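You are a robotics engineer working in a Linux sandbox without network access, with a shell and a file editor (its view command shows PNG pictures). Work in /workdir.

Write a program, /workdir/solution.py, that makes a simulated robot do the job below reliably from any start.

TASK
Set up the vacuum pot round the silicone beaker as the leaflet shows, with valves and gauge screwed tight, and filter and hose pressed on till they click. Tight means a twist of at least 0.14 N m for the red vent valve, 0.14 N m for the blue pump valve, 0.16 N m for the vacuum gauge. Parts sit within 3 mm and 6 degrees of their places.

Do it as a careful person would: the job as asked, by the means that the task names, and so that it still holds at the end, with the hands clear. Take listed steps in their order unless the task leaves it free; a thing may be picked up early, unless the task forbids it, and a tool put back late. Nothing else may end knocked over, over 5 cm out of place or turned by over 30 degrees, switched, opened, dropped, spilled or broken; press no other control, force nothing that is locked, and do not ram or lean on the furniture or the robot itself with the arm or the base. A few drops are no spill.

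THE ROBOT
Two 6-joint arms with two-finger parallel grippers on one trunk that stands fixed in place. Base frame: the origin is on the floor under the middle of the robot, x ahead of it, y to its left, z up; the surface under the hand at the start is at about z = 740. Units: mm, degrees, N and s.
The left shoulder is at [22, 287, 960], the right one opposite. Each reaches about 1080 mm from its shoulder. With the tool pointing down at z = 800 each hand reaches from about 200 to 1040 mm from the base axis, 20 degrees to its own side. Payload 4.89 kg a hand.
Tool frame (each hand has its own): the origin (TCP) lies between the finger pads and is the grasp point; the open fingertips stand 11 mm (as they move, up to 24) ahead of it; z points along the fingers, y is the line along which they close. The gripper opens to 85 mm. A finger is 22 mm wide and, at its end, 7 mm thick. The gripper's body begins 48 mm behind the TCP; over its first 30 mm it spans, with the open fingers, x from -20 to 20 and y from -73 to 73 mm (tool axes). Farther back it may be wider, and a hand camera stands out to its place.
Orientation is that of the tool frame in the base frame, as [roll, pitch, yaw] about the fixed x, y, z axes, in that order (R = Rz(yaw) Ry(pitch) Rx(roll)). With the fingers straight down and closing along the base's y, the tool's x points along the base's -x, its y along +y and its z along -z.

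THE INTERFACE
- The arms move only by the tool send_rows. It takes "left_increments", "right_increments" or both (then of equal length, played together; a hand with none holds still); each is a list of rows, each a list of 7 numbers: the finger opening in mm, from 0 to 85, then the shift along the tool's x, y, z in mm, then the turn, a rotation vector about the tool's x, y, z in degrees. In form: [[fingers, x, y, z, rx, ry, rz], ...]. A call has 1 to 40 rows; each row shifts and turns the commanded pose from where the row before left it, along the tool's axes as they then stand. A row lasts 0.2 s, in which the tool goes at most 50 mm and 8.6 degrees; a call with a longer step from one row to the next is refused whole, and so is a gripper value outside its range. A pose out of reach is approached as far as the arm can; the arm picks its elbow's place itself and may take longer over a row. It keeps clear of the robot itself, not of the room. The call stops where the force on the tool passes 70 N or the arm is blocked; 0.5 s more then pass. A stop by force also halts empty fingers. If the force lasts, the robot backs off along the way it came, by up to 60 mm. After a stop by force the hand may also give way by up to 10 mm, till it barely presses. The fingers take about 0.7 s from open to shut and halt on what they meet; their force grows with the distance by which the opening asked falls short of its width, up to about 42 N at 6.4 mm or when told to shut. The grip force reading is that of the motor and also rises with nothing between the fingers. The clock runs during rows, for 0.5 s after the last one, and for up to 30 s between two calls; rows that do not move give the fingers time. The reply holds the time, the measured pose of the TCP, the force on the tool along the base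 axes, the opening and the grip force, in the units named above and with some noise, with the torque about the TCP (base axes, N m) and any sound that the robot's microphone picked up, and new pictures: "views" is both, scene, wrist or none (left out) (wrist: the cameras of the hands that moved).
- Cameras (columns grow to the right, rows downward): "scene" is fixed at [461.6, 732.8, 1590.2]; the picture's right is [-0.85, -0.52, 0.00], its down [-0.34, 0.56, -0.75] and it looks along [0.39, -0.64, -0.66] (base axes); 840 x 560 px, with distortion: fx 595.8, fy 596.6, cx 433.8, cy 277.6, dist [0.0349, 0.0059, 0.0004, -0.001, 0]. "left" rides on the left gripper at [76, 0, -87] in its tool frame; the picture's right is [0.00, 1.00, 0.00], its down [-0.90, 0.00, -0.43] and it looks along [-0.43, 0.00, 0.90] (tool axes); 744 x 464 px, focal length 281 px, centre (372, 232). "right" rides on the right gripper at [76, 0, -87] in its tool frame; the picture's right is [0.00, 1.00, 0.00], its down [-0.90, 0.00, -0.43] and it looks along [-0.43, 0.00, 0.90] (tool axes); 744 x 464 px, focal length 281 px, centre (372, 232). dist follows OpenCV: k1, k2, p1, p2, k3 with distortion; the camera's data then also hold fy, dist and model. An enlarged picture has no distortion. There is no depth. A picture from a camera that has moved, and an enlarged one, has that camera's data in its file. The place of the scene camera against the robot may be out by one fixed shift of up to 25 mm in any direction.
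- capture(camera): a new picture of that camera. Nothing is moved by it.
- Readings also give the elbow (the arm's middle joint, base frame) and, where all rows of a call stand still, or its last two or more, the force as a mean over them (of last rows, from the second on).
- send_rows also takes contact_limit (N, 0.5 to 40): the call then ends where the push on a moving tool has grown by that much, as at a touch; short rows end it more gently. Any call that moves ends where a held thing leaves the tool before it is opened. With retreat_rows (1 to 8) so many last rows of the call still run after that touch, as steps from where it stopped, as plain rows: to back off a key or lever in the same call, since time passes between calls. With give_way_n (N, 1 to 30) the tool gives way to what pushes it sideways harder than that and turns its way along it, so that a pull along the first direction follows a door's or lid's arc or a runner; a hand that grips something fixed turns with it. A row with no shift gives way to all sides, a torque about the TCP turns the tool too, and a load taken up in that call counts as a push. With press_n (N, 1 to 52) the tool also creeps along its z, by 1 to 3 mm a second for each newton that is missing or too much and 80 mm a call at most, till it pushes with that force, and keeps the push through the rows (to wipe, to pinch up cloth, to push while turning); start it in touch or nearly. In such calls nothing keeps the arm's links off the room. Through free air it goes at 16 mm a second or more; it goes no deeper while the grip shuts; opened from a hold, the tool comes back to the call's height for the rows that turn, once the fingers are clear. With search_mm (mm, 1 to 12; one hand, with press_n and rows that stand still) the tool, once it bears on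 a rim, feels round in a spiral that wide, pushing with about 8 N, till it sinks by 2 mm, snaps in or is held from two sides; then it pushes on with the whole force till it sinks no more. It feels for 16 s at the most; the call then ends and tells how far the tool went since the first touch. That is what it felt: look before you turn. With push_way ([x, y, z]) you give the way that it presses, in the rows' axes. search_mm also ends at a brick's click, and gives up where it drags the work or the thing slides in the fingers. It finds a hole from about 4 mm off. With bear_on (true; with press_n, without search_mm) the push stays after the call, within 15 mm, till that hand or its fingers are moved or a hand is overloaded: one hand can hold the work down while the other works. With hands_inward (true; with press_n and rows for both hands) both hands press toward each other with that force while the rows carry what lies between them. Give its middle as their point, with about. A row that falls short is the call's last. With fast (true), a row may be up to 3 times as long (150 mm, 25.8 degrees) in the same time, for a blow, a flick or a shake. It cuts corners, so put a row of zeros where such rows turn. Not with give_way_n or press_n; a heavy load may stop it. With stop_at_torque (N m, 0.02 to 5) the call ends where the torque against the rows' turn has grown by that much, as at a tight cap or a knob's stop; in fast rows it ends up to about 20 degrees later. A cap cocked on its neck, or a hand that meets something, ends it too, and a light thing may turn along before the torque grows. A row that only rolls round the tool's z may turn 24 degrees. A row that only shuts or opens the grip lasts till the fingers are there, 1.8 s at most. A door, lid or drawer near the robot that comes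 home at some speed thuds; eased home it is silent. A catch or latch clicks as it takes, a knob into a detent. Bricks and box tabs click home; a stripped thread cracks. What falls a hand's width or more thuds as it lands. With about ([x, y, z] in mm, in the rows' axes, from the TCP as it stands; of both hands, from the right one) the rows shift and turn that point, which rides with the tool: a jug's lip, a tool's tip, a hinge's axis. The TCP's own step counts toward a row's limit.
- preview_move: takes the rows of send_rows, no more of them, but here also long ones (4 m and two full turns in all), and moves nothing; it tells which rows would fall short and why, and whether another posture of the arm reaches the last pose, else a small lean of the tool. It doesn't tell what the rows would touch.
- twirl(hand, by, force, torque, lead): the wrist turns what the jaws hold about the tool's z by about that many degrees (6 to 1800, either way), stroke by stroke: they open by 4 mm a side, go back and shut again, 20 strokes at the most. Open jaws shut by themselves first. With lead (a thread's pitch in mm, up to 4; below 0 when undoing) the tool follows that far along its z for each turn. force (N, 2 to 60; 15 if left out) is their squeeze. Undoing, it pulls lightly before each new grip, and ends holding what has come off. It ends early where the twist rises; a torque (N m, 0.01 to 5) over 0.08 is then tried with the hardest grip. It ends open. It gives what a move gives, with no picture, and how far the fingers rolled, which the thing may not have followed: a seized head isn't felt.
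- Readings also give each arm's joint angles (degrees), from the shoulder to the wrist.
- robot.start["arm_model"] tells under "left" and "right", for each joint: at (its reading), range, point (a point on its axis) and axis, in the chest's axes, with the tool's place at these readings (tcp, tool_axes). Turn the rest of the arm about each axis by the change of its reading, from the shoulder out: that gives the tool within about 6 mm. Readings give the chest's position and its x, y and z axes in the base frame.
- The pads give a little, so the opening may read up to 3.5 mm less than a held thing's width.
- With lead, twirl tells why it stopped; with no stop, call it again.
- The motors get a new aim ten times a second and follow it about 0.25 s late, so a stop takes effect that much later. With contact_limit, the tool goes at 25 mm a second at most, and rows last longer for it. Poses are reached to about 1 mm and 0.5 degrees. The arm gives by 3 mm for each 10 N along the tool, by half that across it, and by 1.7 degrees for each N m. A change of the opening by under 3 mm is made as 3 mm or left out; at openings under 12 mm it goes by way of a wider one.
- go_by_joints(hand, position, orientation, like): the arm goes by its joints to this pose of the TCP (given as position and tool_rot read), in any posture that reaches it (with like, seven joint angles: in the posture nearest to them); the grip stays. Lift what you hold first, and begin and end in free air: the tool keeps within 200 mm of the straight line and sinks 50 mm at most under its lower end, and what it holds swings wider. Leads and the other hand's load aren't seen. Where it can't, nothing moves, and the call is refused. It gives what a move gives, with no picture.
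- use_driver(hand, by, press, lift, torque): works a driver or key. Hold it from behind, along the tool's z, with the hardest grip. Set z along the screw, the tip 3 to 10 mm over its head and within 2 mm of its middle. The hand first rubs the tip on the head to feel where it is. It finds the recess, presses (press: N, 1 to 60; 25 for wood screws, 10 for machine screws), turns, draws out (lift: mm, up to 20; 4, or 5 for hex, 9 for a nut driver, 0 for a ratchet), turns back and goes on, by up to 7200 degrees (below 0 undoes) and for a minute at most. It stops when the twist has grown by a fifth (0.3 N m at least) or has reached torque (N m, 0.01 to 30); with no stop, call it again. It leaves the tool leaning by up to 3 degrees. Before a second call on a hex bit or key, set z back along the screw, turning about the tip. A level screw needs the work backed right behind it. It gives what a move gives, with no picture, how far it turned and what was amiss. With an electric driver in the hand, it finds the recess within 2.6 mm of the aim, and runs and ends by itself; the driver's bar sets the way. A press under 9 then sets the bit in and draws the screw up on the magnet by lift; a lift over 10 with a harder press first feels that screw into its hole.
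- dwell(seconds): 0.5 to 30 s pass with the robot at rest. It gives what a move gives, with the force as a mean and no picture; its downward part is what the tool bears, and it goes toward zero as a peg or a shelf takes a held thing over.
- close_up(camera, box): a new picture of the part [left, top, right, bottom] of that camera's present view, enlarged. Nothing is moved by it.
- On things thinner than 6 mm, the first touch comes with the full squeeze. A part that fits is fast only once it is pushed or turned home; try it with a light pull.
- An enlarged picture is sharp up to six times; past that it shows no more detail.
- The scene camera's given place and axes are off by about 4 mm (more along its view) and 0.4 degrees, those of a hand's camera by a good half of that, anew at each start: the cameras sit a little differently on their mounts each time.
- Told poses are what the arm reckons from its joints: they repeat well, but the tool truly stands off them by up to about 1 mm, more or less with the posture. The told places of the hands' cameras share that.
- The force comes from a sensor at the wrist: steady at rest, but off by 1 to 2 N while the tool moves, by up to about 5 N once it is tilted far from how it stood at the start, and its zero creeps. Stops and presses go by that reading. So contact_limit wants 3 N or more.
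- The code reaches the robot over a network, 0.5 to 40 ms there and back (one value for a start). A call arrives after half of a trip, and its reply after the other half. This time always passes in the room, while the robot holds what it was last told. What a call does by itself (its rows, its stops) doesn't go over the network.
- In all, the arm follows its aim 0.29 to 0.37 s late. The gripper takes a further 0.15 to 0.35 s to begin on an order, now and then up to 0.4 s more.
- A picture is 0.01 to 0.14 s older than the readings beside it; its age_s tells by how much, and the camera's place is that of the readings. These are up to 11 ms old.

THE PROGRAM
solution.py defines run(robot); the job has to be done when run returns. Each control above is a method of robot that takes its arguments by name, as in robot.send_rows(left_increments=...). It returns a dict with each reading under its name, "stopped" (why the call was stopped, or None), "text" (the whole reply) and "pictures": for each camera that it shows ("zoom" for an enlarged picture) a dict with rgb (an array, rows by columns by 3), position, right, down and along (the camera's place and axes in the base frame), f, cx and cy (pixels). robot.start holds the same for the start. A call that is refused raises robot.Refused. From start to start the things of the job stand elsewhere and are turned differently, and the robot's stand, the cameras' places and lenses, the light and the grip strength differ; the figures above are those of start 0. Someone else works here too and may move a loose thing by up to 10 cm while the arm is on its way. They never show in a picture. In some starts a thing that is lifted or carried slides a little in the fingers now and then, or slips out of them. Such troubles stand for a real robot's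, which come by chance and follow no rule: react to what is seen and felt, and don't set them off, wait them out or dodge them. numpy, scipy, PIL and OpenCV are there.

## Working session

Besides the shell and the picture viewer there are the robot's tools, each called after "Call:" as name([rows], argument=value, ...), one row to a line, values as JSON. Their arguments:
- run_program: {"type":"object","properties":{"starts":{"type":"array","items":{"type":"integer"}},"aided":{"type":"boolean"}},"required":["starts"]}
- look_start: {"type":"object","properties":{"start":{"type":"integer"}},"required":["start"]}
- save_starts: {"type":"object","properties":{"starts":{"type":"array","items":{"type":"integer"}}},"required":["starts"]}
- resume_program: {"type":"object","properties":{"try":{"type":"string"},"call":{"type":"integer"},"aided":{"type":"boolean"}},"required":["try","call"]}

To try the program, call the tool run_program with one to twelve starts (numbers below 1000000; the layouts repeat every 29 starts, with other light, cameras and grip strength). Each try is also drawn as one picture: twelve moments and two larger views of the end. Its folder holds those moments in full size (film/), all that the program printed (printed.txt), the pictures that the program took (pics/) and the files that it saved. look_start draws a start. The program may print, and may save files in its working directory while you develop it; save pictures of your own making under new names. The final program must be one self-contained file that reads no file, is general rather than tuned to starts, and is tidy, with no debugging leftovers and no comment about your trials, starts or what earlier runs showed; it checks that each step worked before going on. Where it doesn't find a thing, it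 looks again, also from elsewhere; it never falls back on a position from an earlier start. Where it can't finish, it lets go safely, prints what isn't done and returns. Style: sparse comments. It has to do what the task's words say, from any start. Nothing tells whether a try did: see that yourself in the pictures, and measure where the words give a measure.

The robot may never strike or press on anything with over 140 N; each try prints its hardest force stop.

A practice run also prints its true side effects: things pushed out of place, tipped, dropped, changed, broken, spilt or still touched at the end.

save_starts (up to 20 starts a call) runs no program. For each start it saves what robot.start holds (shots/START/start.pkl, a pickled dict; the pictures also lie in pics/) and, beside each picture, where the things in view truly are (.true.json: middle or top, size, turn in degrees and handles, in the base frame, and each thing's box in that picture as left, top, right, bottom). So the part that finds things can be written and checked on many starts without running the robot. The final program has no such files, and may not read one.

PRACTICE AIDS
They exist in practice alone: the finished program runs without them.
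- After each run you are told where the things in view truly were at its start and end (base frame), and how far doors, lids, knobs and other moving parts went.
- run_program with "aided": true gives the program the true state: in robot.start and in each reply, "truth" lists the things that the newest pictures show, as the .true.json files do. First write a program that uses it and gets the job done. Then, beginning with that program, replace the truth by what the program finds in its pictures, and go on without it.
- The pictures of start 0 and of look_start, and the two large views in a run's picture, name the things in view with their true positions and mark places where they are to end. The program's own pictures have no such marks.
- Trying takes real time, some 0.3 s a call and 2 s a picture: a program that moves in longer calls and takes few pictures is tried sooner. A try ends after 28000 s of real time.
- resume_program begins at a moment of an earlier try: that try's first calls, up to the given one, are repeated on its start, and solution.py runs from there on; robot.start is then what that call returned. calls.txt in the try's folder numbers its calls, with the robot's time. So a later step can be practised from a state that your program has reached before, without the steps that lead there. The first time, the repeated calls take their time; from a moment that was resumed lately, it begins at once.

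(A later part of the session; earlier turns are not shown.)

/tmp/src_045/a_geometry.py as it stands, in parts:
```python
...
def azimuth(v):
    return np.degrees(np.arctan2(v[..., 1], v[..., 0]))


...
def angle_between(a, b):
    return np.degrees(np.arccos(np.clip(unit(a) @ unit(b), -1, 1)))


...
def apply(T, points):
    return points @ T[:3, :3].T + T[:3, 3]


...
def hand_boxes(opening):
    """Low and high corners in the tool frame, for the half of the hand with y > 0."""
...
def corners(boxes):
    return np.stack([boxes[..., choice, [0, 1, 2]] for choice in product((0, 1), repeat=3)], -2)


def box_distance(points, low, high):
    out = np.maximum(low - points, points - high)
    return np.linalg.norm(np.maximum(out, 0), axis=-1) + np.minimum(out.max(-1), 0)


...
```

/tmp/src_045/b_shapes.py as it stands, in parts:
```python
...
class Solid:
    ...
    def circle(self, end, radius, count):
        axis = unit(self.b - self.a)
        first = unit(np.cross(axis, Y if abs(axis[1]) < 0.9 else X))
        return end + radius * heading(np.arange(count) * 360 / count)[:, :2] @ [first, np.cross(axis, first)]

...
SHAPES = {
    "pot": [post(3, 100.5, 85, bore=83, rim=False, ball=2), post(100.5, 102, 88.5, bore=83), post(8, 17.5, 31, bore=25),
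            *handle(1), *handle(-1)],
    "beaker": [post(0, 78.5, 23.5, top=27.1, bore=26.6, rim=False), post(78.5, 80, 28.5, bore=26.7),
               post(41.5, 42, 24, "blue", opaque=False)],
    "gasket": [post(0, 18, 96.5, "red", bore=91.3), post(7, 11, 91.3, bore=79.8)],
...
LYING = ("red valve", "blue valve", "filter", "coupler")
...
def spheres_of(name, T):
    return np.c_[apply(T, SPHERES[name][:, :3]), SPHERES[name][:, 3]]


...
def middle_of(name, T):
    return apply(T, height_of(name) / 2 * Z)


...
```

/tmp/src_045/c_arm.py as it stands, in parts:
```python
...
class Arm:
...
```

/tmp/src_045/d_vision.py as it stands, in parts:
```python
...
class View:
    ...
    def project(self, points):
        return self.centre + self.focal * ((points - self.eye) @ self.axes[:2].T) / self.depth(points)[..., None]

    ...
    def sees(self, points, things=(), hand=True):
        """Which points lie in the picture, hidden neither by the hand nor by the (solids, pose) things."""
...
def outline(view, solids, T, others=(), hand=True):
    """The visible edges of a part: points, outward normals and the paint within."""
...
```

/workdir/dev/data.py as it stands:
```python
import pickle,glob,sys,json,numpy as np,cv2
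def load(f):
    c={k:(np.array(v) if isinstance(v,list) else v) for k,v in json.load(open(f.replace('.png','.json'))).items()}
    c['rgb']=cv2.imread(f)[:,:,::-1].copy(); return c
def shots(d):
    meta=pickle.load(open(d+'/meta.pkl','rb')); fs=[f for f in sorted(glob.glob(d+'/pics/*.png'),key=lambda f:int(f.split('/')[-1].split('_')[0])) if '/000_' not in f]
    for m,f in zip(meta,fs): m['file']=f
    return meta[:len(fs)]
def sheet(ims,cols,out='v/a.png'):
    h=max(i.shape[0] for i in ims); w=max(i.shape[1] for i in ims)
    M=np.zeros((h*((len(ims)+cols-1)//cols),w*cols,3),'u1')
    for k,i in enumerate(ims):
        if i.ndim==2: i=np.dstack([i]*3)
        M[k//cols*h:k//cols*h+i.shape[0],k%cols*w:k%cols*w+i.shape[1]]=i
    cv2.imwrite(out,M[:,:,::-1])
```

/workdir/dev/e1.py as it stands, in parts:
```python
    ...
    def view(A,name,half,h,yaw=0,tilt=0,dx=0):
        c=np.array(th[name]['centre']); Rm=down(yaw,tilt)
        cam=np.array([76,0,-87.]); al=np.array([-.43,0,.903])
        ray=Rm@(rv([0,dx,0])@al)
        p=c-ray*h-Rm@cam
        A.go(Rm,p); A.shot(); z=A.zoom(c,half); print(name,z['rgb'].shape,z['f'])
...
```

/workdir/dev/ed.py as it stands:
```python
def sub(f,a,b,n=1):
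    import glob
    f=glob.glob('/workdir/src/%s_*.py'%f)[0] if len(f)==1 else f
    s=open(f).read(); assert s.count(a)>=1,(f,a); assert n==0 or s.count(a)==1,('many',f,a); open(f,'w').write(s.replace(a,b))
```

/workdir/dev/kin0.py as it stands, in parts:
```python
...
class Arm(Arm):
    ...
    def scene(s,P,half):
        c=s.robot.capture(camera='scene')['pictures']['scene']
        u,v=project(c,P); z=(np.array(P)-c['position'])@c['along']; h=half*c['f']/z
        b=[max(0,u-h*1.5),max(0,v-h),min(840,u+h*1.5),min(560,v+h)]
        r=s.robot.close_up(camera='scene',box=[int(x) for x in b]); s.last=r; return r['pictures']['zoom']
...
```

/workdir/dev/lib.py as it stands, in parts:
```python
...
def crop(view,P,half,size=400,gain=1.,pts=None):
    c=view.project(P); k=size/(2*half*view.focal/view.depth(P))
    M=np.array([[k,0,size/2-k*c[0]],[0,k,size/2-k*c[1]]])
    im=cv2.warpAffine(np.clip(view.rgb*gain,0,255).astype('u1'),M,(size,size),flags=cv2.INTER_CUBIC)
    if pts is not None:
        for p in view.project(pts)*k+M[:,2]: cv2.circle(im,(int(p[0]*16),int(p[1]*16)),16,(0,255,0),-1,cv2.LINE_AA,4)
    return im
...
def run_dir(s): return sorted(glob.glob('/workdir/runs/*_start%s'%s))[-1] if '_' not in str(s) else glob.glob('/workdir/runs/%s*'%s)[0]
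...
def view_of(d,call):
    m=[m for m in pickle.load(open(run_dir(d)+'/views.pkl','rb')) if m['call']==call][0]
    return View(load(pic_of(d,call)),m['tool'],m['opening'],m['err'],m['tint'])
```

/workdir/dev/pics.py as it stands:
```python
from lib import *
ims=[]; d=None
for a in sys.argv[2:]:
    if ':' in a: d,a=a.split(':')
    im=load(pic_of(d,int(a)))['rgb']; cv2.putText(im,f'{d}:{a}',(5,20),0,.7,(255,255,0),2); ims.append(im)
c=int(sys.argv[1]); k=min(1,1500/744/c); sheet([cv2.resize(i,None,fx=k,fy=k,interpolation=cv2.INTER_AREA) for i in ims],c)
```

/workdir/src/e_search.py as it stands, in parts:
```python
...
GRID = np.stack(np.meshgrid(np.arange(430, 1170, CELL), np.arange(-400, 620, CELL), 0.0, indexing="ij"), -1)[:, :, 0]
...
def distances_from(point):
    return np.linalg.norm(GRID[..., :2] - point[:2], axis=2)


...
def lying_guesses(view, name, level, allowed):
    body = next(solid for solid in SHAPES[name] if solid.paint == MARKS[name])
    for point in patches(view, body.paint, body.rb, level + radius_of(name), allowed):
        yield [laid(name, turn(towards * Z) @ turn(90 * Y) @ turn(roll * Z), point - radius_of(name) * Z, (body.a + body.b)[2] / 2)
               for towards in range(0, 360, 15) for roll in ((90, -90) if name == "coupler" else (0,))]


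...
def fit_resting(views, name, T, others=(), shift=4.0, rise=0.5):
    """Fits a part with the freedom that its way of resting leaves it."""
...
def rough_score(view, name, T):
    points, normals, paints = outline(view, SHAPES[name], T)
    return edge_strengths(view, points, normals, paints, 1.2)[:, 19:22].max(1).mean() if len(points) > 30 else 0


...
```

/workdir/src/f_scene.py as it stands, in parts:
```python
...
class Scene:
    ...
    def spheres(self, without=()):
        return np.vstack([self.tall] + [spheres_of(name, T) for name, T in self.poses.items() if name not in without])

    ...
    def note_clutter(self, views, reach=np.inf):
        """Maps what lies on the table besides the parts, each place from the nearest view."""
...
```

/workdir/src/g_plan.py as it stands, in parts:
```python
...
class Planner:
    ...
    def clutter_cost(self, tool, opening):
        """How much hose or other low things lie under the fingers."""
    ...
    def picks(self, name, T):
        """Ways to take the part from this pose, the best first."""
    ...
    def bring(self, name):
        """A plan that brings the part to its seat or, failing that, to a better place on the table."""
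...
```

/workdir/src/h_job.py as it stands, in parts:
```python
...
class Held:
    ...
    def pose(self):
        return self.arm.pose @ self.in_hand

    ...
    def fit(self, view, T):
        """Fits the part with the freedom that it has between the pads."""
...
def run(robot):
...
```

View /workdir/runs/046_start138/film.png

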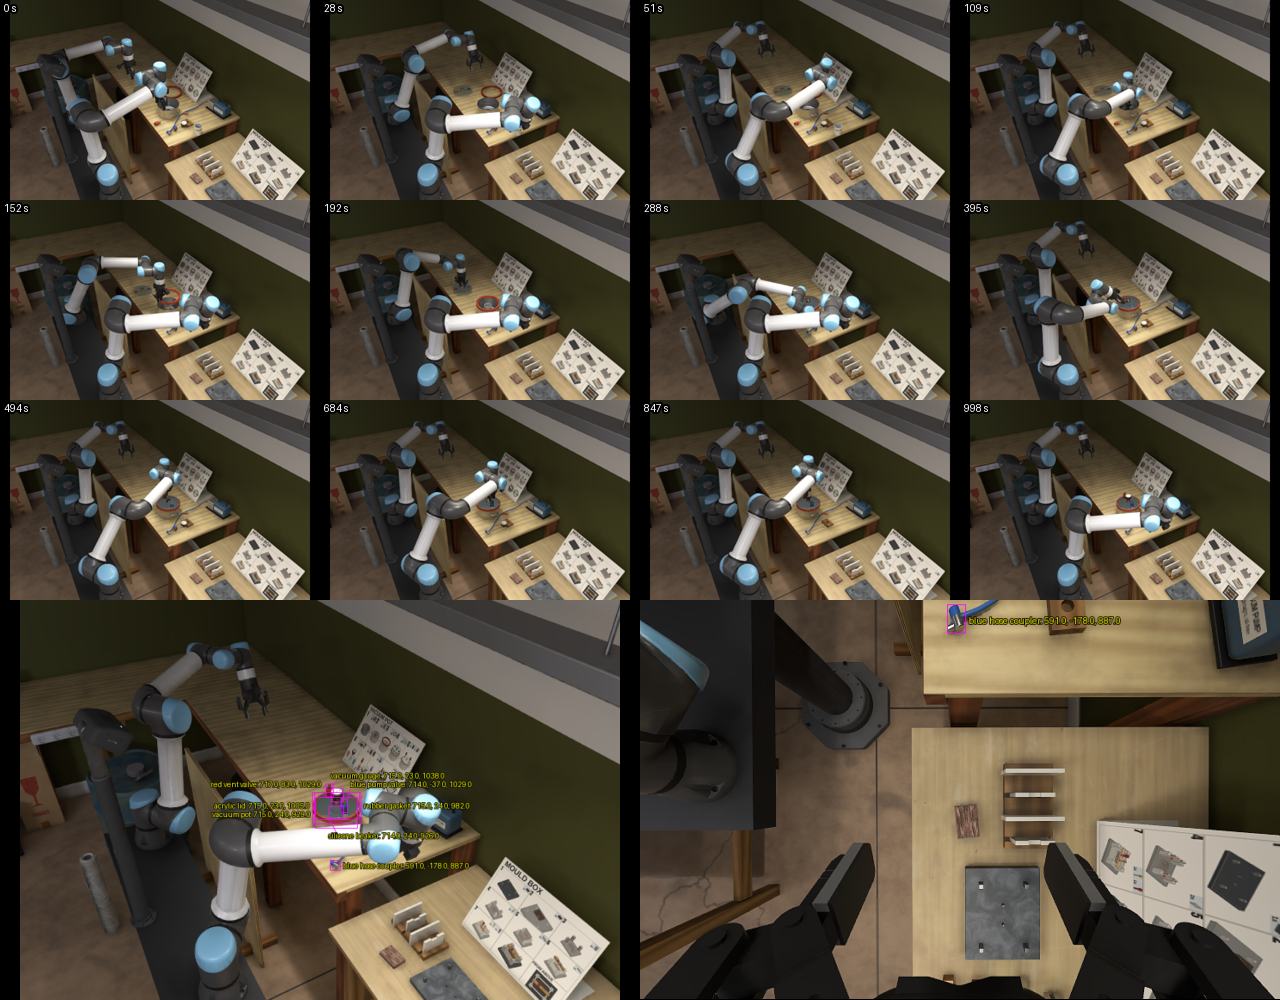

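```bash
cd /workdir; export OMP_NUM_THREADS=1; cat > dev/t_map.py <<'E'
from lib import *
d,call,name=sys.argv[1:4]
class R: start=pickle.load(open(run_dir(d)+'/start.pkl','rb'))
S=Scene(); S.__dict__.update(pickle.load(open(run_dir(d)+'/scene%s.pkl'%call,'rb')))
if len(sys.argv)>4: S.note_clutter([view_of(d,int(sys.argv[4]))],300)
arms=[Arm(R,'left'),Arm(R,'right')]; P=Planner(S,arms); T=S.poses[name]; c=middle_of(name,T); k=1.3
px=lambda p:(int(400-k*(p[1]-c[1])),int(400-k*(p[0]-c[0])))
im=np.zeros((800,800,3),'u1')
for g in GRID[S.busy]: cv2.circle(im,px(g),1,(90,90,90),-1)
for g in S.low: cv2.circle(im,px(g),1,(0,200,255),-1)
for g in S.spheres(): cv2.circle(im,px(g),int(k*g[3]),(255,100,0),1)
cv2.imwrite('v/b.png',im)
print(T,S.scores); ps=P.picks(name,T)
for p in ps[:14]: t=p.grasp.tool; print(p.arm.name,'%.1f'%p.cost,p.grasp.hold,'lean %.0f tw %.0f'%(angle_between(t[:3,2],-Z),azimuth(-t[:3,2])),'clutter %.1f'%P.clutter_cost(t,p.grasp.hold.opening))
E
python dev/t_map.py 046_start138 387 filter; rm -f v/a.png; python dev/pics.py 3 046_start129:40 41 42 43 44 45 51 52 53
```

```text
[[  0.     0.61   0.8  824.42]
 [ -0.     0.8   -0.61 -42.64]
 [ -1.     0.     0.   887.36]
 [  0.     0.     0.     1.  ]] {'pot': 0.6594052910804749, 'filter': 0.815585732460022, 'coupler': 0.655319094657898, 'beaker': 0.663049042224884, 'gasket': 0.5311036705970764, 'lid': 0.6554165415465831, 'red valve': 0.6610106825828552, 'blue valve': 0.6366168260574341, 'gauge': 0.7314506769180298}
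```

View /workdir/v/b.png

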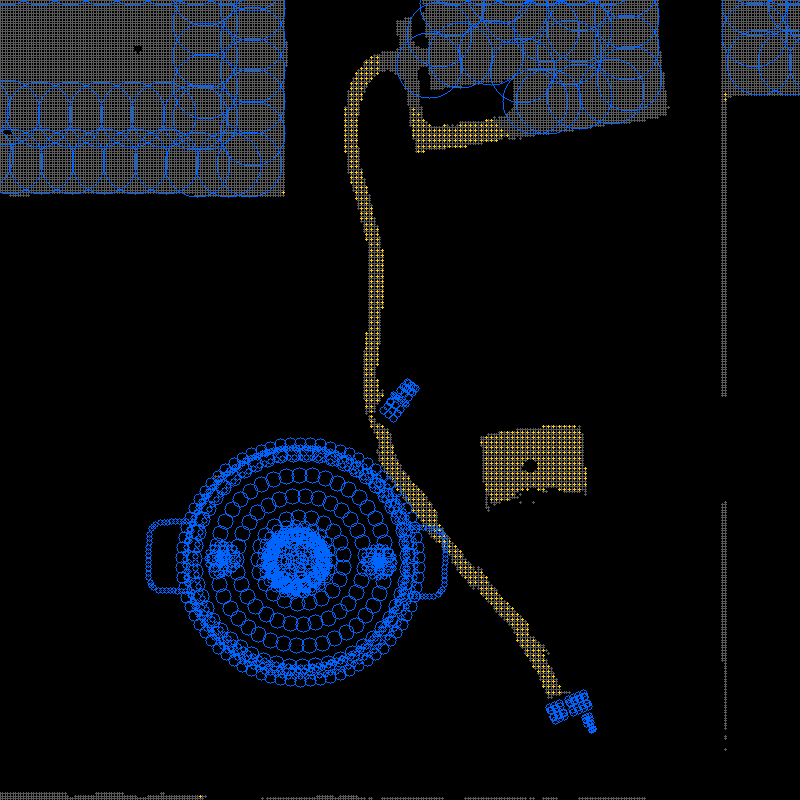

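View /workdir/v/a.png

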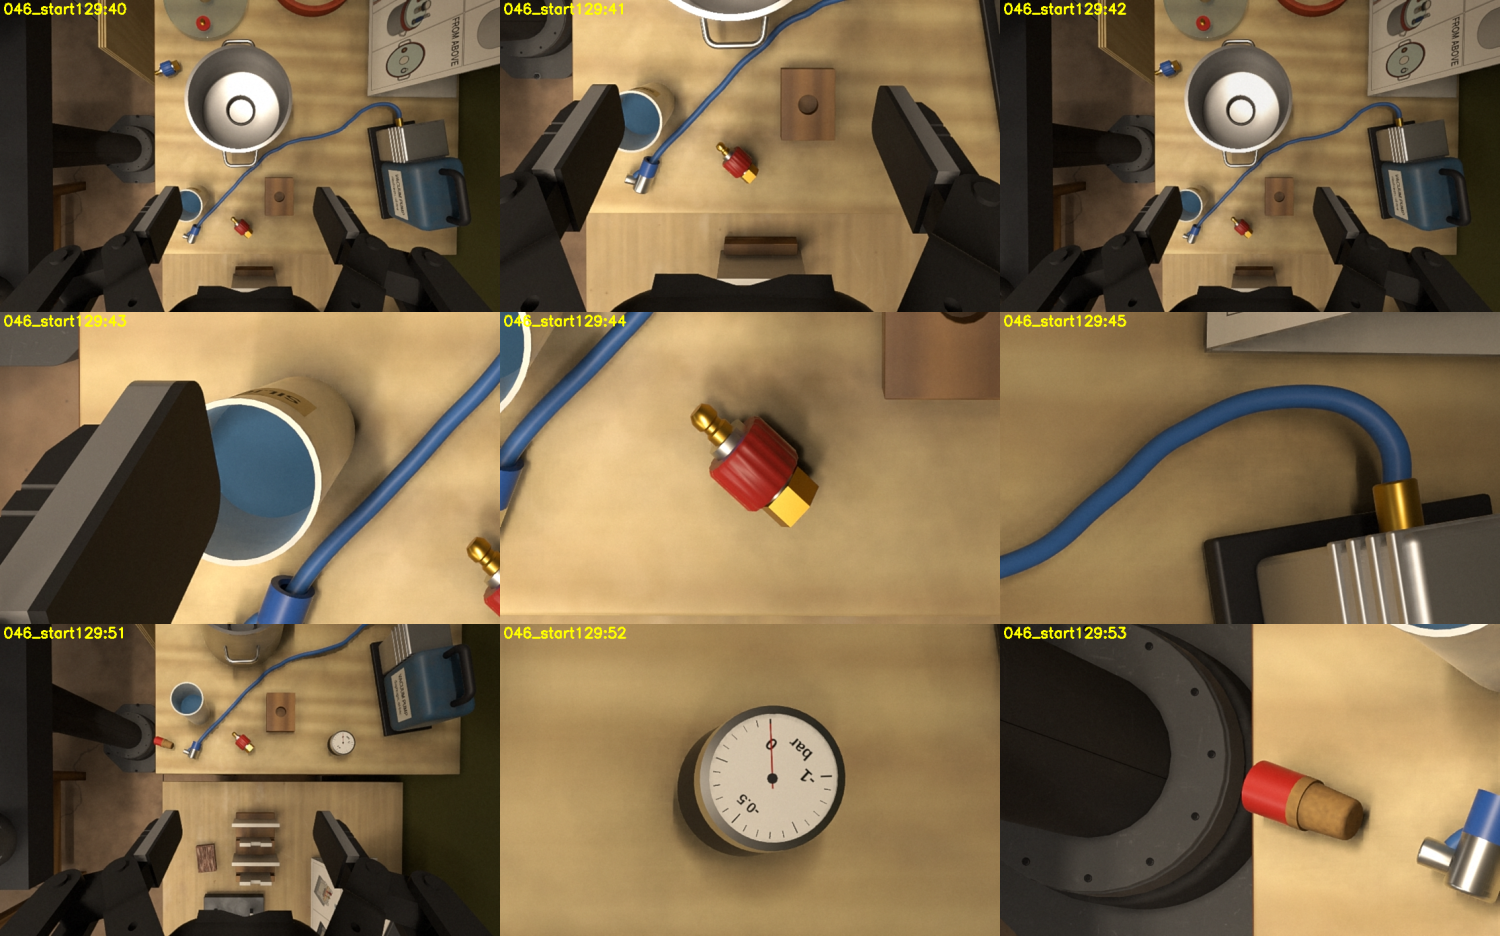

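```bash
cd /workdir; export OMP_NUM_THREADS=1; cat > dev/t_flip.py <<'E'
from lib import *
d='046_start129'; S=Scene(); S.__dict__.update(pickle.load(open(run_dir(d)+'/scene.pkl','rb')))
v=view_of(d,42); G=list(lying_guesses(v,'coupler',S.table,distances_from(np.array([622,-195,0]))<60)); print([middle_of('coupler',g[0]) for g in G])
ims=[]
for c in (46,47,48):
    z=view_of(d,c); print(c,z.project(np.array([622,-195,887.])))
    if not z.sees(np.array([[622,-195,887.]]))[0]: continue
    for g in G:
        r=np.array([rough_score(z,'coupler',T) for T in g]); o=np.argsort(-r)[:8]
        for i in o:
            f=fit_resting([z],'coupler',g[i]); f2=fit_resting([z],'coupler',f.pose); print('  rough %.2f yaw %.0f barb %.0f -> %.2f %.2f'%(r[i],azimuth(g[i][:3,2]),azimuth(g[i][:3,0]),f.score,f2.score),middle_of('coupler',f.pose),'%.0f'%azimuth(f.pose[:3,2]))
            ims.append(crop(z,np.array([622,-195,887.]),45,300,pts=outline(z,SHAPES['coupler'],f.pose)[0]))
sheet(ims[:16],4)
E
python dev/t_flip.py
```

```text
[array([ 635.8 , -192.  ,  887.71]), array([ 637.8 , -146.  ,  887.71])]
46 [ 552.27 1643.53]
47 [-20.34 387.23]
48 [375.1  239.56]
  rough 0.73 yaw -105 barb 165 -> 0.56 0.55 [ 623.75 -200.14  887.69] -110
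  rough 0.70 yaw 75 barb 165 -> 0.47 0.47 [ 630.37 -181.62  887.7 ] 71
  rough 0.70 yaw -135 barb -45 -> 0.34 0.35 [ 621.06 -197.85  887.69] -130
  rough 0.69 yaw 105 barb 15 -> 0.32 0.32 [ 626.69 -182.26  887.69] 110
  rough 0.68 yaw 60 barb 150 -> 0.51 0.52 [ 630.56 -181.75  887.71] 66
  rough 0.67 yaw -90 barb 180 -> 0.56 0.54 [ 623.88 -199.87  887.7 ] -108
  rough 0.66 yaw 75 barb -15 -> 0.45 0.45 [ 630.56 -181.53  887.7 ] 70
  rough 0.65 yaw 90 barb -0 -> 0.38 0.44 [ 630.21 -181.7   887.69] 78
  rough 0.60 yaw -75 barb 15 -> 0.24 0.28 [ 630.79 -154.8   887.71] -84
  rough 0.53 yaw -105 barb -15 -> 0.33 0.34 [ 625.64 -151.73  887.69] -114
  rough 0.53 yaw -90 barb -0 -> 0.26 0.25 [ 628.23 -157.29  887.72] -94
  rough 0.52 yaw -60 barb 30 -> 0.30 0.31 [ 633.9  -156.09  887.72] -60
  rough 0.52 yaw -120 barb -30 -> 0.30 0.30 [ 623.48 -155.37  887.72] -123
  rough 0.52 yaw -15 barb -105 -> 0.34 0.34 [ 640.45 -149.04  887.7 ] -26
  rough 0.47 yaw -30 barb -120 -> 0.34 0.33 [ 638.52 -154.27  887.72] -31
  rough 0.47 yaw 90 barb 180 -> 0.25 0.27 [ 629.37 -135.99  887.71] 89
```

View /workdir/v/a.png

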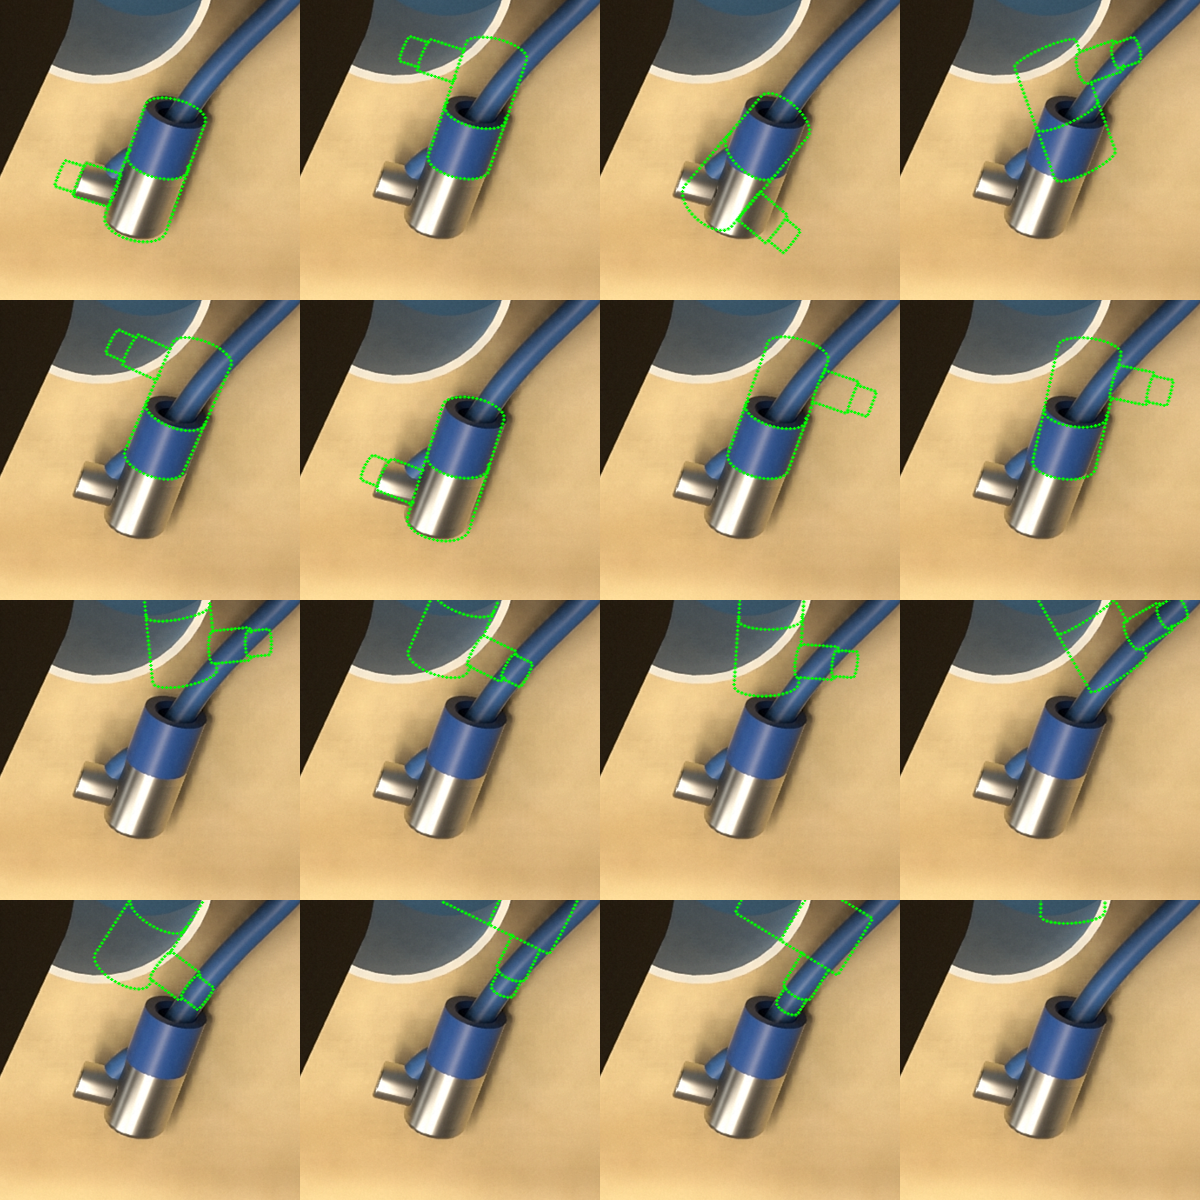

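```bash
cd /workdir; export OMP_NUM_THREADS=1; python - <<'E'
import sys; sys.path.insert(0,'dev')
from ed import sub
# perception
sub('e','''        shown = view.sees(spheres_of(name, fit.pose)[:, :3]).mean()
''','''        shown = view.sees(spheres_of(name, fit.pose)[:, :3], others if name in LYING else ()).mean()
''')
# hand geometry
sub('a','''def segment_distance(''','''def hand_distance(points, opening):
    """Of points in the tool frame."""
    boxes = hand_boxes(opening)
    return box_distance(np.where([0, 1, 0], abs(points), points)[:, None], boxes[:, 0], boxes[:, 1]).min(1)


def hands_gap(first, second):
    """The room between two hands, each given as pose and opening; more is asked far from the fingertips."""
    gaps = []
    for (A, opening_a), (B, opening_b) in ((first, second), (second, first)):
        low, high = hand_boxes(opening_a).transpose(1, 0, 2)
        half = np.vstack([low + (high - low) * share for share in product(np.linspace(0, 1, 5), repeat=3)])
        points = np.vstack([half, half * [1, -1, 1]])
        gaps.append(hand_distance(apply(np.linalg.inv(B) @ A, points), opening_b) - 0.06 * np.linalg.norm(points, axis=1))
    return np.min(gaps)


def segment_distance(''')
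sub('c','''        boxes = hand_boxes(self.width if opening is None else opening)
        points = corners(boxes)
''','''        opening = self.width if opening is None else opening
        points = corners(hand_boxes(opening))
''')
sub('c','''                mirrored = np.c_[local[near, 0], abs(local[near, 1]), local[near, 2]]
                gap[i] = min(gap[i], (box_distance(mirrored[:, None], boxes[:, 0], boxes[:, 1]).min(1) - radii[near]).min())
''','''                gap[i] = min(gap[i], (hand_distance(local[near], opening) - radii[near]).min())
''')
sub('g','''        local = local[np.linalg.norm(local, axis=1) < 150]
        local[:, 1] = abs(local[:, 1])
        boxes = hand_boxes(opening)
        gaps = box_distance(local[:, None], boxes[:, 0], boxes[:, 1]).min(1)
''','''        gaps = hand_distance(local[np.linalg.norm(local, axis=1) < 150], opening)
''')
E
sed -n '/^def box_distance/,/^def hand_distance/p' src/a_geometry.py
cat > dev/t_prof.py <<'E'
from lib import *
import cProfile,pstats
class Rob: pass
d,call,name=sys.argv[1:4]
S=Scene(); S.__dict__.update(pickle.load(open(run_dir(d)+'/scene%s.pkl'%call,'rb')))
r=Rob(); r.start=pickle.load(open(run_dir(d)+'/start.pkl','rb')); arms=[Arm(r,'left'),Arm(r,'right')]; P=Planner(S,arms)
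cProfile.run('p=P.bring(name)','/tmp/prof'); pstats.Stats('/tmp/prof').sort_stats('cumtime').print_stats(18)
E
python dev/t_prof.py 046_start138 123 "red valve" | cut -c1-150 | tail -26
```

```text
def box_distance(points, low, high):
    out = np.maximum(low - points, points - high)
    return np.linalg.norm(np.maximum(out, 0), axis=-1) + np.minimum(out.max(-1), 0)


def hand_distance(points, opening):
         2409945 function calls (2409937 primitive calls) in 33.341 seconds

   Ordered by: cumulative time
   List reduced from 201 to 18 due to restriction <18>

   ncalls  tottime  percall  cumtime  percall filename:lineno(function)
        1    0.000    0.000   33.349   33.349 {built-in method builtins.exec}
        1    0.000    0.000   33.348   33.348 <string>:1(<module>)
        1    0.007    0.007   33.348   33.348 /workdir/src/g_plan.py:230(bring)
     1525    3.032    0.002   27.251    0.018 /workdir/src/c_arm.py:73(clearance)
      554    0.141    0.000   24.772    0.045 /workdir/src/g_plan.py:99(effort)
        7    0.078    0.011   22.746    3.249 /workdir/src/g_plan.py:116(picks)
     5800    0.374    0.000   17.599    0.003 /workdir/src/a_geometry.py:146(hand_distance)
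     6192    6.004    0.001   15.956    0.003 /workdir/src/a_geometry.py:141(box_distance)
   132412   12.316    0.000   12.316    0.000 {method 'reduce' of 'numpy.ufunc' objects}
       15    0.018    0.001   10.106    0.674 /workdir/src/g_plan.py:177(move)
     1530    0.159    0.000   10.088    0.007 /workdir/src/g_plan.py:130(goal_for)
     6206    0.062    0.000    6.728    0.001 {method 'max' of 'numpy.ndarray' objects}
     4253    1.256    0.000    4.313    0.001 /workdir/src/c_arm.py:49(solve)
     9371    1.687    0.000    3.936    0.000 /workdir/src/a_geometry.py:163(segment_distance)
     1236    0.017    0.000    1.988    0.002 {built-in method builtins.sum}
     2216    0.092    0.000    1.970    0.001 /workdir/src/c_arm.py:104(strain)
```

```bash
cd /workdir; ls; wc -l src/*; cat mk.sh; cat src/a_geometry.py src/b_shapes.py
```

```text
__pycache__
dev
mk.sh
pics
runs
shots
solution.py
src
start0
v
  166 src/a_geometry.py
  138 src/b_shapes.py
  210 src/c_arm.py
  268 src/d_vision.py
  238 src/e_search.py
  145 src/f_scene.py
  272 src/g_plan.py
  578 src/h_job.py
 2015 total
#!/bin/sh
cd /workdir; cat src/[a-h]_*.py > solution.py; [ "$1" = clean ] || cat dev/trace.py $2 >> solution.py; python -m py_compile solution.py && wc -l solution.py
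"""Sets up the vacuum pot: beaker, gasket, lid, valves, gauge, filter and hose.

Units are mm, degrees, N and N m. Poses are 4 x 4 matrices in the base frame. A part's own
frame has its origin in the middle of its foot and its z along its axis.
"""
from dataclasses import dataclass, replace
from itertools import islice, product

import cv2
import numpy as np
from scipy.spatial import KDTree
from scipy.spatial.transform import Rotation

X, Y, Z = np.eye(3)
NO_SPHERES = np.zeros((0, 4))


class Trouble(Exception):
    """A step did not work."""
    weight = 2


class Moved(Trouble):
    """A thing has been found away from where it was."""
    weight = 1


class Lost(Trouble):
    """A thing doesn't show anywhere."""
    weight = 5


# ---------------------------------------------------------------- geometry

def unit(v):
    return v / np.linalg.norm(v, axis=-1, keepdims=True)


def length(v):
    return float(np.linalg.norm(v))


def heading(angle):
    a = np.radians(angle)
    return np.stack([np.cos(a), np.sin(a), 0 * a], -1)


def azimuth(v):
    return np.degrees(np.arctan2(v[..., 1], v[..., 0]))


def wrap(angle):
    return (angle + 180) % 360 - 180


def angle_between(a, b):
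    return np.degrees(np.arccos(np.clip(unit(a) @ unit(b), -1, 1)))


def turn(vector):
    return Rotation.from_rotvec(vector, degrees=True).as_matrix()


def turn_vector(R):
    return Rotation.from_matrix(R).as_rotvec(degrees=True)


def pose(R, point):
    T = np.zeros(np.broadcast_shapes(np.shape(R)[:-2], np.shape(point)[:-1]) + (4, 4))
    T[..., :3, :3], T[..., :3, 3], T[..., 3, 3] = R, point, 1
    return T


def upright(point, yaw=0.0):
    return pose(turn(np.multiply.outer(yaw, Z)), point)


def shifted(T, by):
    return pose(T[..., :3, :3], T[..., :3, 3] + by)


def backed(T, distance):
    return shifted(T, -distance * T[..., :3, 2])


def about(point, vector):
    R = turn(vector)
    return pose(R, point - R @ point)


def apply(T, points):
    return points @ T[:3, :3].T + T[:3, 3]


def leaning(towards, lean, camera_high=True):
    """Tool orientation with the wrist leaning towards an azimuth."""
    out, sin, cos = heading(towards), np.sin(np.radians(lean)), np.cos(np.radians(lean))
    z = -out * sin - Z * cos
    x = (Z * sin - out * cos) * (1 if camera_high else -1)
    return np.c_[x, np.cross(z, x), z]


def between(A, B, step, swing, laps=0):
    """Poses from A to B; the turn about the vertical is made as such, so level things stay level."""
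    qz, qw = Rotation.from_matrix(B[:3, :3] @ A[:3, :3].T).as_quat()[2:]
    yaw = wrap(2 * np.degrees(np.arctan2(qz, qw))) + 360 * laps
    rest = turn_vector(A[:3, :3].T @ turn(-yaw * Z) @ B[:3, :3])
    way = B[:3, 3] - A[:3, 3]
    rate = np.hypot(yaw, length(rest)) + abs(rest @ A[2, :3])
    count = int(np.ceil(max(1, length(way) / step, rate / swing)))
    t = np.arange(1, count + 1)[:, None] / count
    return pose(turn(t * yaw * Z) @ A[:3, :3] @ turn(t * rest), A[:3, 3] + t * way)


# ---------------------------------------------------------------- the hand's shape

def fingertip(opening):
    """How far the fingertips stand ahead of the TCP."""
    return np.sqrt(57.15 ** 2 - (opening / 2 - 6) ** 2) - 32.83


def hand_boxes(opening):
    """Low and high corners in the tool frame, for the half of the hand with y > 0."""
    gap, tip = opening / 2, fingertip(opening)
    return np.array([
        [[-11, gap, tip - 38], [11, gap + 7, tip]],
        [[-11, gap, tip - 45], [11, gap + 14, tip - 7]],
        [[-15, gap, tip - 60], [15, gap + 31, tip - 44]],
        [[-19, 0, -58], [19, min(gap + 42, 78), min(tip - 58, -44)]],
        [[-21, 0, -100], [21, 75, -55]],
        [[-38, 0, -150], [38, 42, -100]],
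        [[66, 0, -122], [100, 15, -89]],
        [[38, 0, -134], [75, 8, -108]],
        [[-58, 0, -128], [-32, 15, -88]]])


def corners(boxes):
    return np.stack([boxes[..., choice, [0, 1, 2]] for choice in product((0, 1), repeat=3)], -2)


def box_distance(points, low, high):
    out = np.maximum(low - points, points - high)
    return np.linalg.norm(np.maximum(out, 0), axis=-1) + np.minimum(out.max(-1), 0)


def hand_distance(points, opening):
    """Of points in the tool frame."""
    boxes = hand_boxes(opening)
    return box_distance(np.where([0, 1, 0], abs(points), points)[:, None], boxes[:, 0], boxes[:, 1]).min(1)


def hands_gap(first, second):
    """The room between two hands, each given as pose and opening; more is asked far from the fingertips."""
    gaps = []
    for (A, opening_a), (B, opening_b) in ((first, second), (second, first)):
        low, high = hand_boxes(opening_a).transpose(1, 0, 2)
        half = np.vstack([low + (high - low) * share for share in product(np.linspace(0, 1, 5), repeat=3)])
        points = np.vstack([half, half * [1, -1, 1]])
        gaps.append(hand_distance(apply(np.linalg.inv(B) @ A, points), opening_b) - 0.06 * np.linalg.norm(points, axis=1))
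    return np.min(gaps)


def segment_distance(points, a, b):
    d, v = (b - a)[:, None], points - a[:, None]
    t = np.clip((v * d).sum(-1) / (d * d).sum(-1), 0, 1)
    return np.linalg.norm(v - t[..., None] * d, axis=-1)


# ---------------------------------------------------------------- the parts' shapes

@dataclass
class Solid:
    """A cone's frustum from a to b, perhaps with a bore; paint names its colour, if it has a plain one."""
    a: np.ndarray
    b: np.ndarray
    ra: float
    rb: float
    paint: str = ""
    bore: float = 0.0
    rim: bool = True
    opaque: bool = True
    ball: float = 0.0  # radius of the spheres that stand for a wall with room on both sides

    def circle(self, end, radius, count):
        axis = unit(self.b - self.a)
        first = unit(np.cross(axis, Y if abs(axis[1]) < 0.9 else X))
        return end + radius * heading(np.arange(count) * 360 / count)[:, :2] @ [first, np.cross(axis, first)]

    def hull_points(self):
        return np.vstack([self.circle(self.a, self.ra, 64), self.circle(self.b, self.rb, 64)])

    def spheres(self):
        outer, span = max(self.ra, self.rb), length(self.b - self.a)
        size = min(outer, max(span / 2, 3), 0.25 * outer + 1.5, 5 if self.bore else 10)
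        found = []
        for t in np.linspace(min(size / span, 0.5), max(1 - size / span, 0.5), int(np.ceil(span / (1.5 * size)))):
            radius = self.ra + t * (self.rb - self.ra) - (self.ball or size)
            for r in np.arange(radius, self.bore - 0.01, -2.5 * size) if radius > self.bore else [max(radius, 0)]:
                found.append(self.circle(self.a + t * (self.b - self.a), r, int(4 * r / size) + 1))
        points = np.vstack(found)
        return np.c_[points, np.full(len(points), self.ball or size)]


def post(low, high, radius, paint="", top=None, at=0 * Z, **more):
    return Solid(at + low * Z, at + high * Z, radius, top or radius, paint, **more)


def handle(side):
    bends = np.array([[83, -27, 72], [108, -26, 72], [114, -19, 72], [114, 19, 72], [108, 26, 72], [83, 27, 72]])
    return [Solid(a, b, 3.3, 3.3) for a, b in zip(bends * [side, 1, 1], bends[1:] * [side, 1, 1])]


def port(paint, at):
    return [post(15, 18.1, 14.9, paint, at=at), post(18.1, 25, 4.3, "brass", at=at)]


def valve(paint):
    return [post(0, 11.2, 9.9, "brass"), post(13.4, 35.2, 13.45, paint), post(35.2, 39.5, 8),
            post(39.5, 51.6, 4.5, "brass"), post(51.6, 54, 4.5, "brass", top=2.6)]


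PORTS = {"red": -60 * X, "blue": 60 * X}
SHAPES = {
    "pot": [post(3, 100.5, 85, bore=83, rim=False, ball=2), post(100.5, 102, 88.5, bore=83), post(8, 17.5, 31, bore=25),
            *handle(1), *handle(-1)],
    "beaker": [post(0, 78.5, 23.5, top=27.1, bore=26.6, rim=False), post(78.5, 80, 28.5, bore=26.7),
               post(41.5, 42, 24, "blue", opaque=False)],
    "gasket": [post(0, 18, 96.5, "red", bore=91.3), post(7, 11, 91.3, bore=79.8)],
    "lid": [post(2, 15, 88.4, opaque=False), post(15, 35, 15.7), post(35, 42, 4.3, "brass"),
            *port("red", PORTS["red"]), *port("blue", PORTS["blue"])],
    "red valve": valve("red"),
    "blue valve": valve("blue"),
    "gauge": [post(0, 11, 9.9, "brass"), post(18.8, 34, 23.2), post(34, 39, 23.5, bore=21.1)],
    "filter": [post(0, 16.3, 9.25, "red"), post(16.3, 20.2, 9.5, "bronze"), post(20.2, 36, 8.65, "bronze", top=7.35)],
    "coupler": [post(0, 15.7, 9.25, "blue"), post(15.7, 35.3, 9.3),
                Solid(np.array([9.3, 0, 27.5]), np.array([20, 0, 27.5]), 4.7, 4.7),
                Solid(np.array([20, 0, 27.5]), np.array([26, 0, 27.5]), 3.7, 3.7, "blue")],
}
GASKET_UNDER_LID = [post(0, 18, 96.5, "redder")]
# For each part in the leaflet's order: what it goes on, and where in that part's frame.
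SEATS = {
    "beaker": ("pot", 8 * Z),
    "gasket": ("pot", 95 * Z),
    "lid": ("gasket", 11 * Z),
    "red valve": ("lid", PORTS["red"] + 17.6 * Z),
    "blue valve": ("lid", PORTS["blue"] + 17.6 * Z),
    "gauge": ("lid", 35 * Z),
    "filter": ("red valve", 39.7 * Z),
    "coupler": ("blue valve", 39.7 * Z),
}
LYING = ("red valve", "blue valve", "filter", "coupler")
# The angles of its axis from the vertical at which a part can come to rest when it doesn't stand.
TILTS = {"beaker": [86.4], "gauge": [54.7, 90, 178], **dict.fromkeys(LYING, [90])}
SPHERES = {name: np.vstack([solid.spheres() for solid in solids]) for name, solids in SHAPES.items()}


def spheres_of(name, T):
    return np.c_[apply(T, SPHERES[name][:, :3]), SPHERES[name][:, 3]]


def height_of(name):
    return max(solid.b[2] for solid in SHAPES[name])


def radius_of(name):
    return max(solid.rb for solid in SHAPES[name])


def middle_of(name, T):
    return apply(T, height_of(name) / 2 * Z)


def points_round(name, T, margin):
    """The corners of a box round the part."""
    centres, radii = np.split(spheres_of(name, T), [3], 1)
    return corners(np.array([(centres - radii).min(0) - margin, (centres + radii).max(0) + margin]))


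def distance_between(name, A, B):
    marks = np.array([0 * Z, height_of(name) * Z, 30 * X if name in ("pot", "lid", "coupler") else 0 * X])
    return np.linalg.norm(apply(A, marks) - apply(B, marks), axis=1).max()


def foot_height(name, R):
    """How high the part's origin is over the top that it rests on."""
    return -min((solid.hull_points() @ R[2]).min() for solid in SHAPES[name])


def laid(name, R, spot, mark):
    """The part resting in that orientation, with a mark on its axis over the spot."""
    return pose(R, spot - mark * R[:, 2] * [1, 1, 0] + foot_height(name, R) * Z)


def stands(T):
    return T[2, 2] > 0.9999


def tumbled(name, T):
    return name not in LYING and not stands(T)


def resting(name, T):
    """The frame that a grasp follows: the part's own or, for a small one that lies, a level one."""
    return upright(T[:3, 3], azimuth(T[:3, 2])) if name in LYING and not stands(T) else T
```

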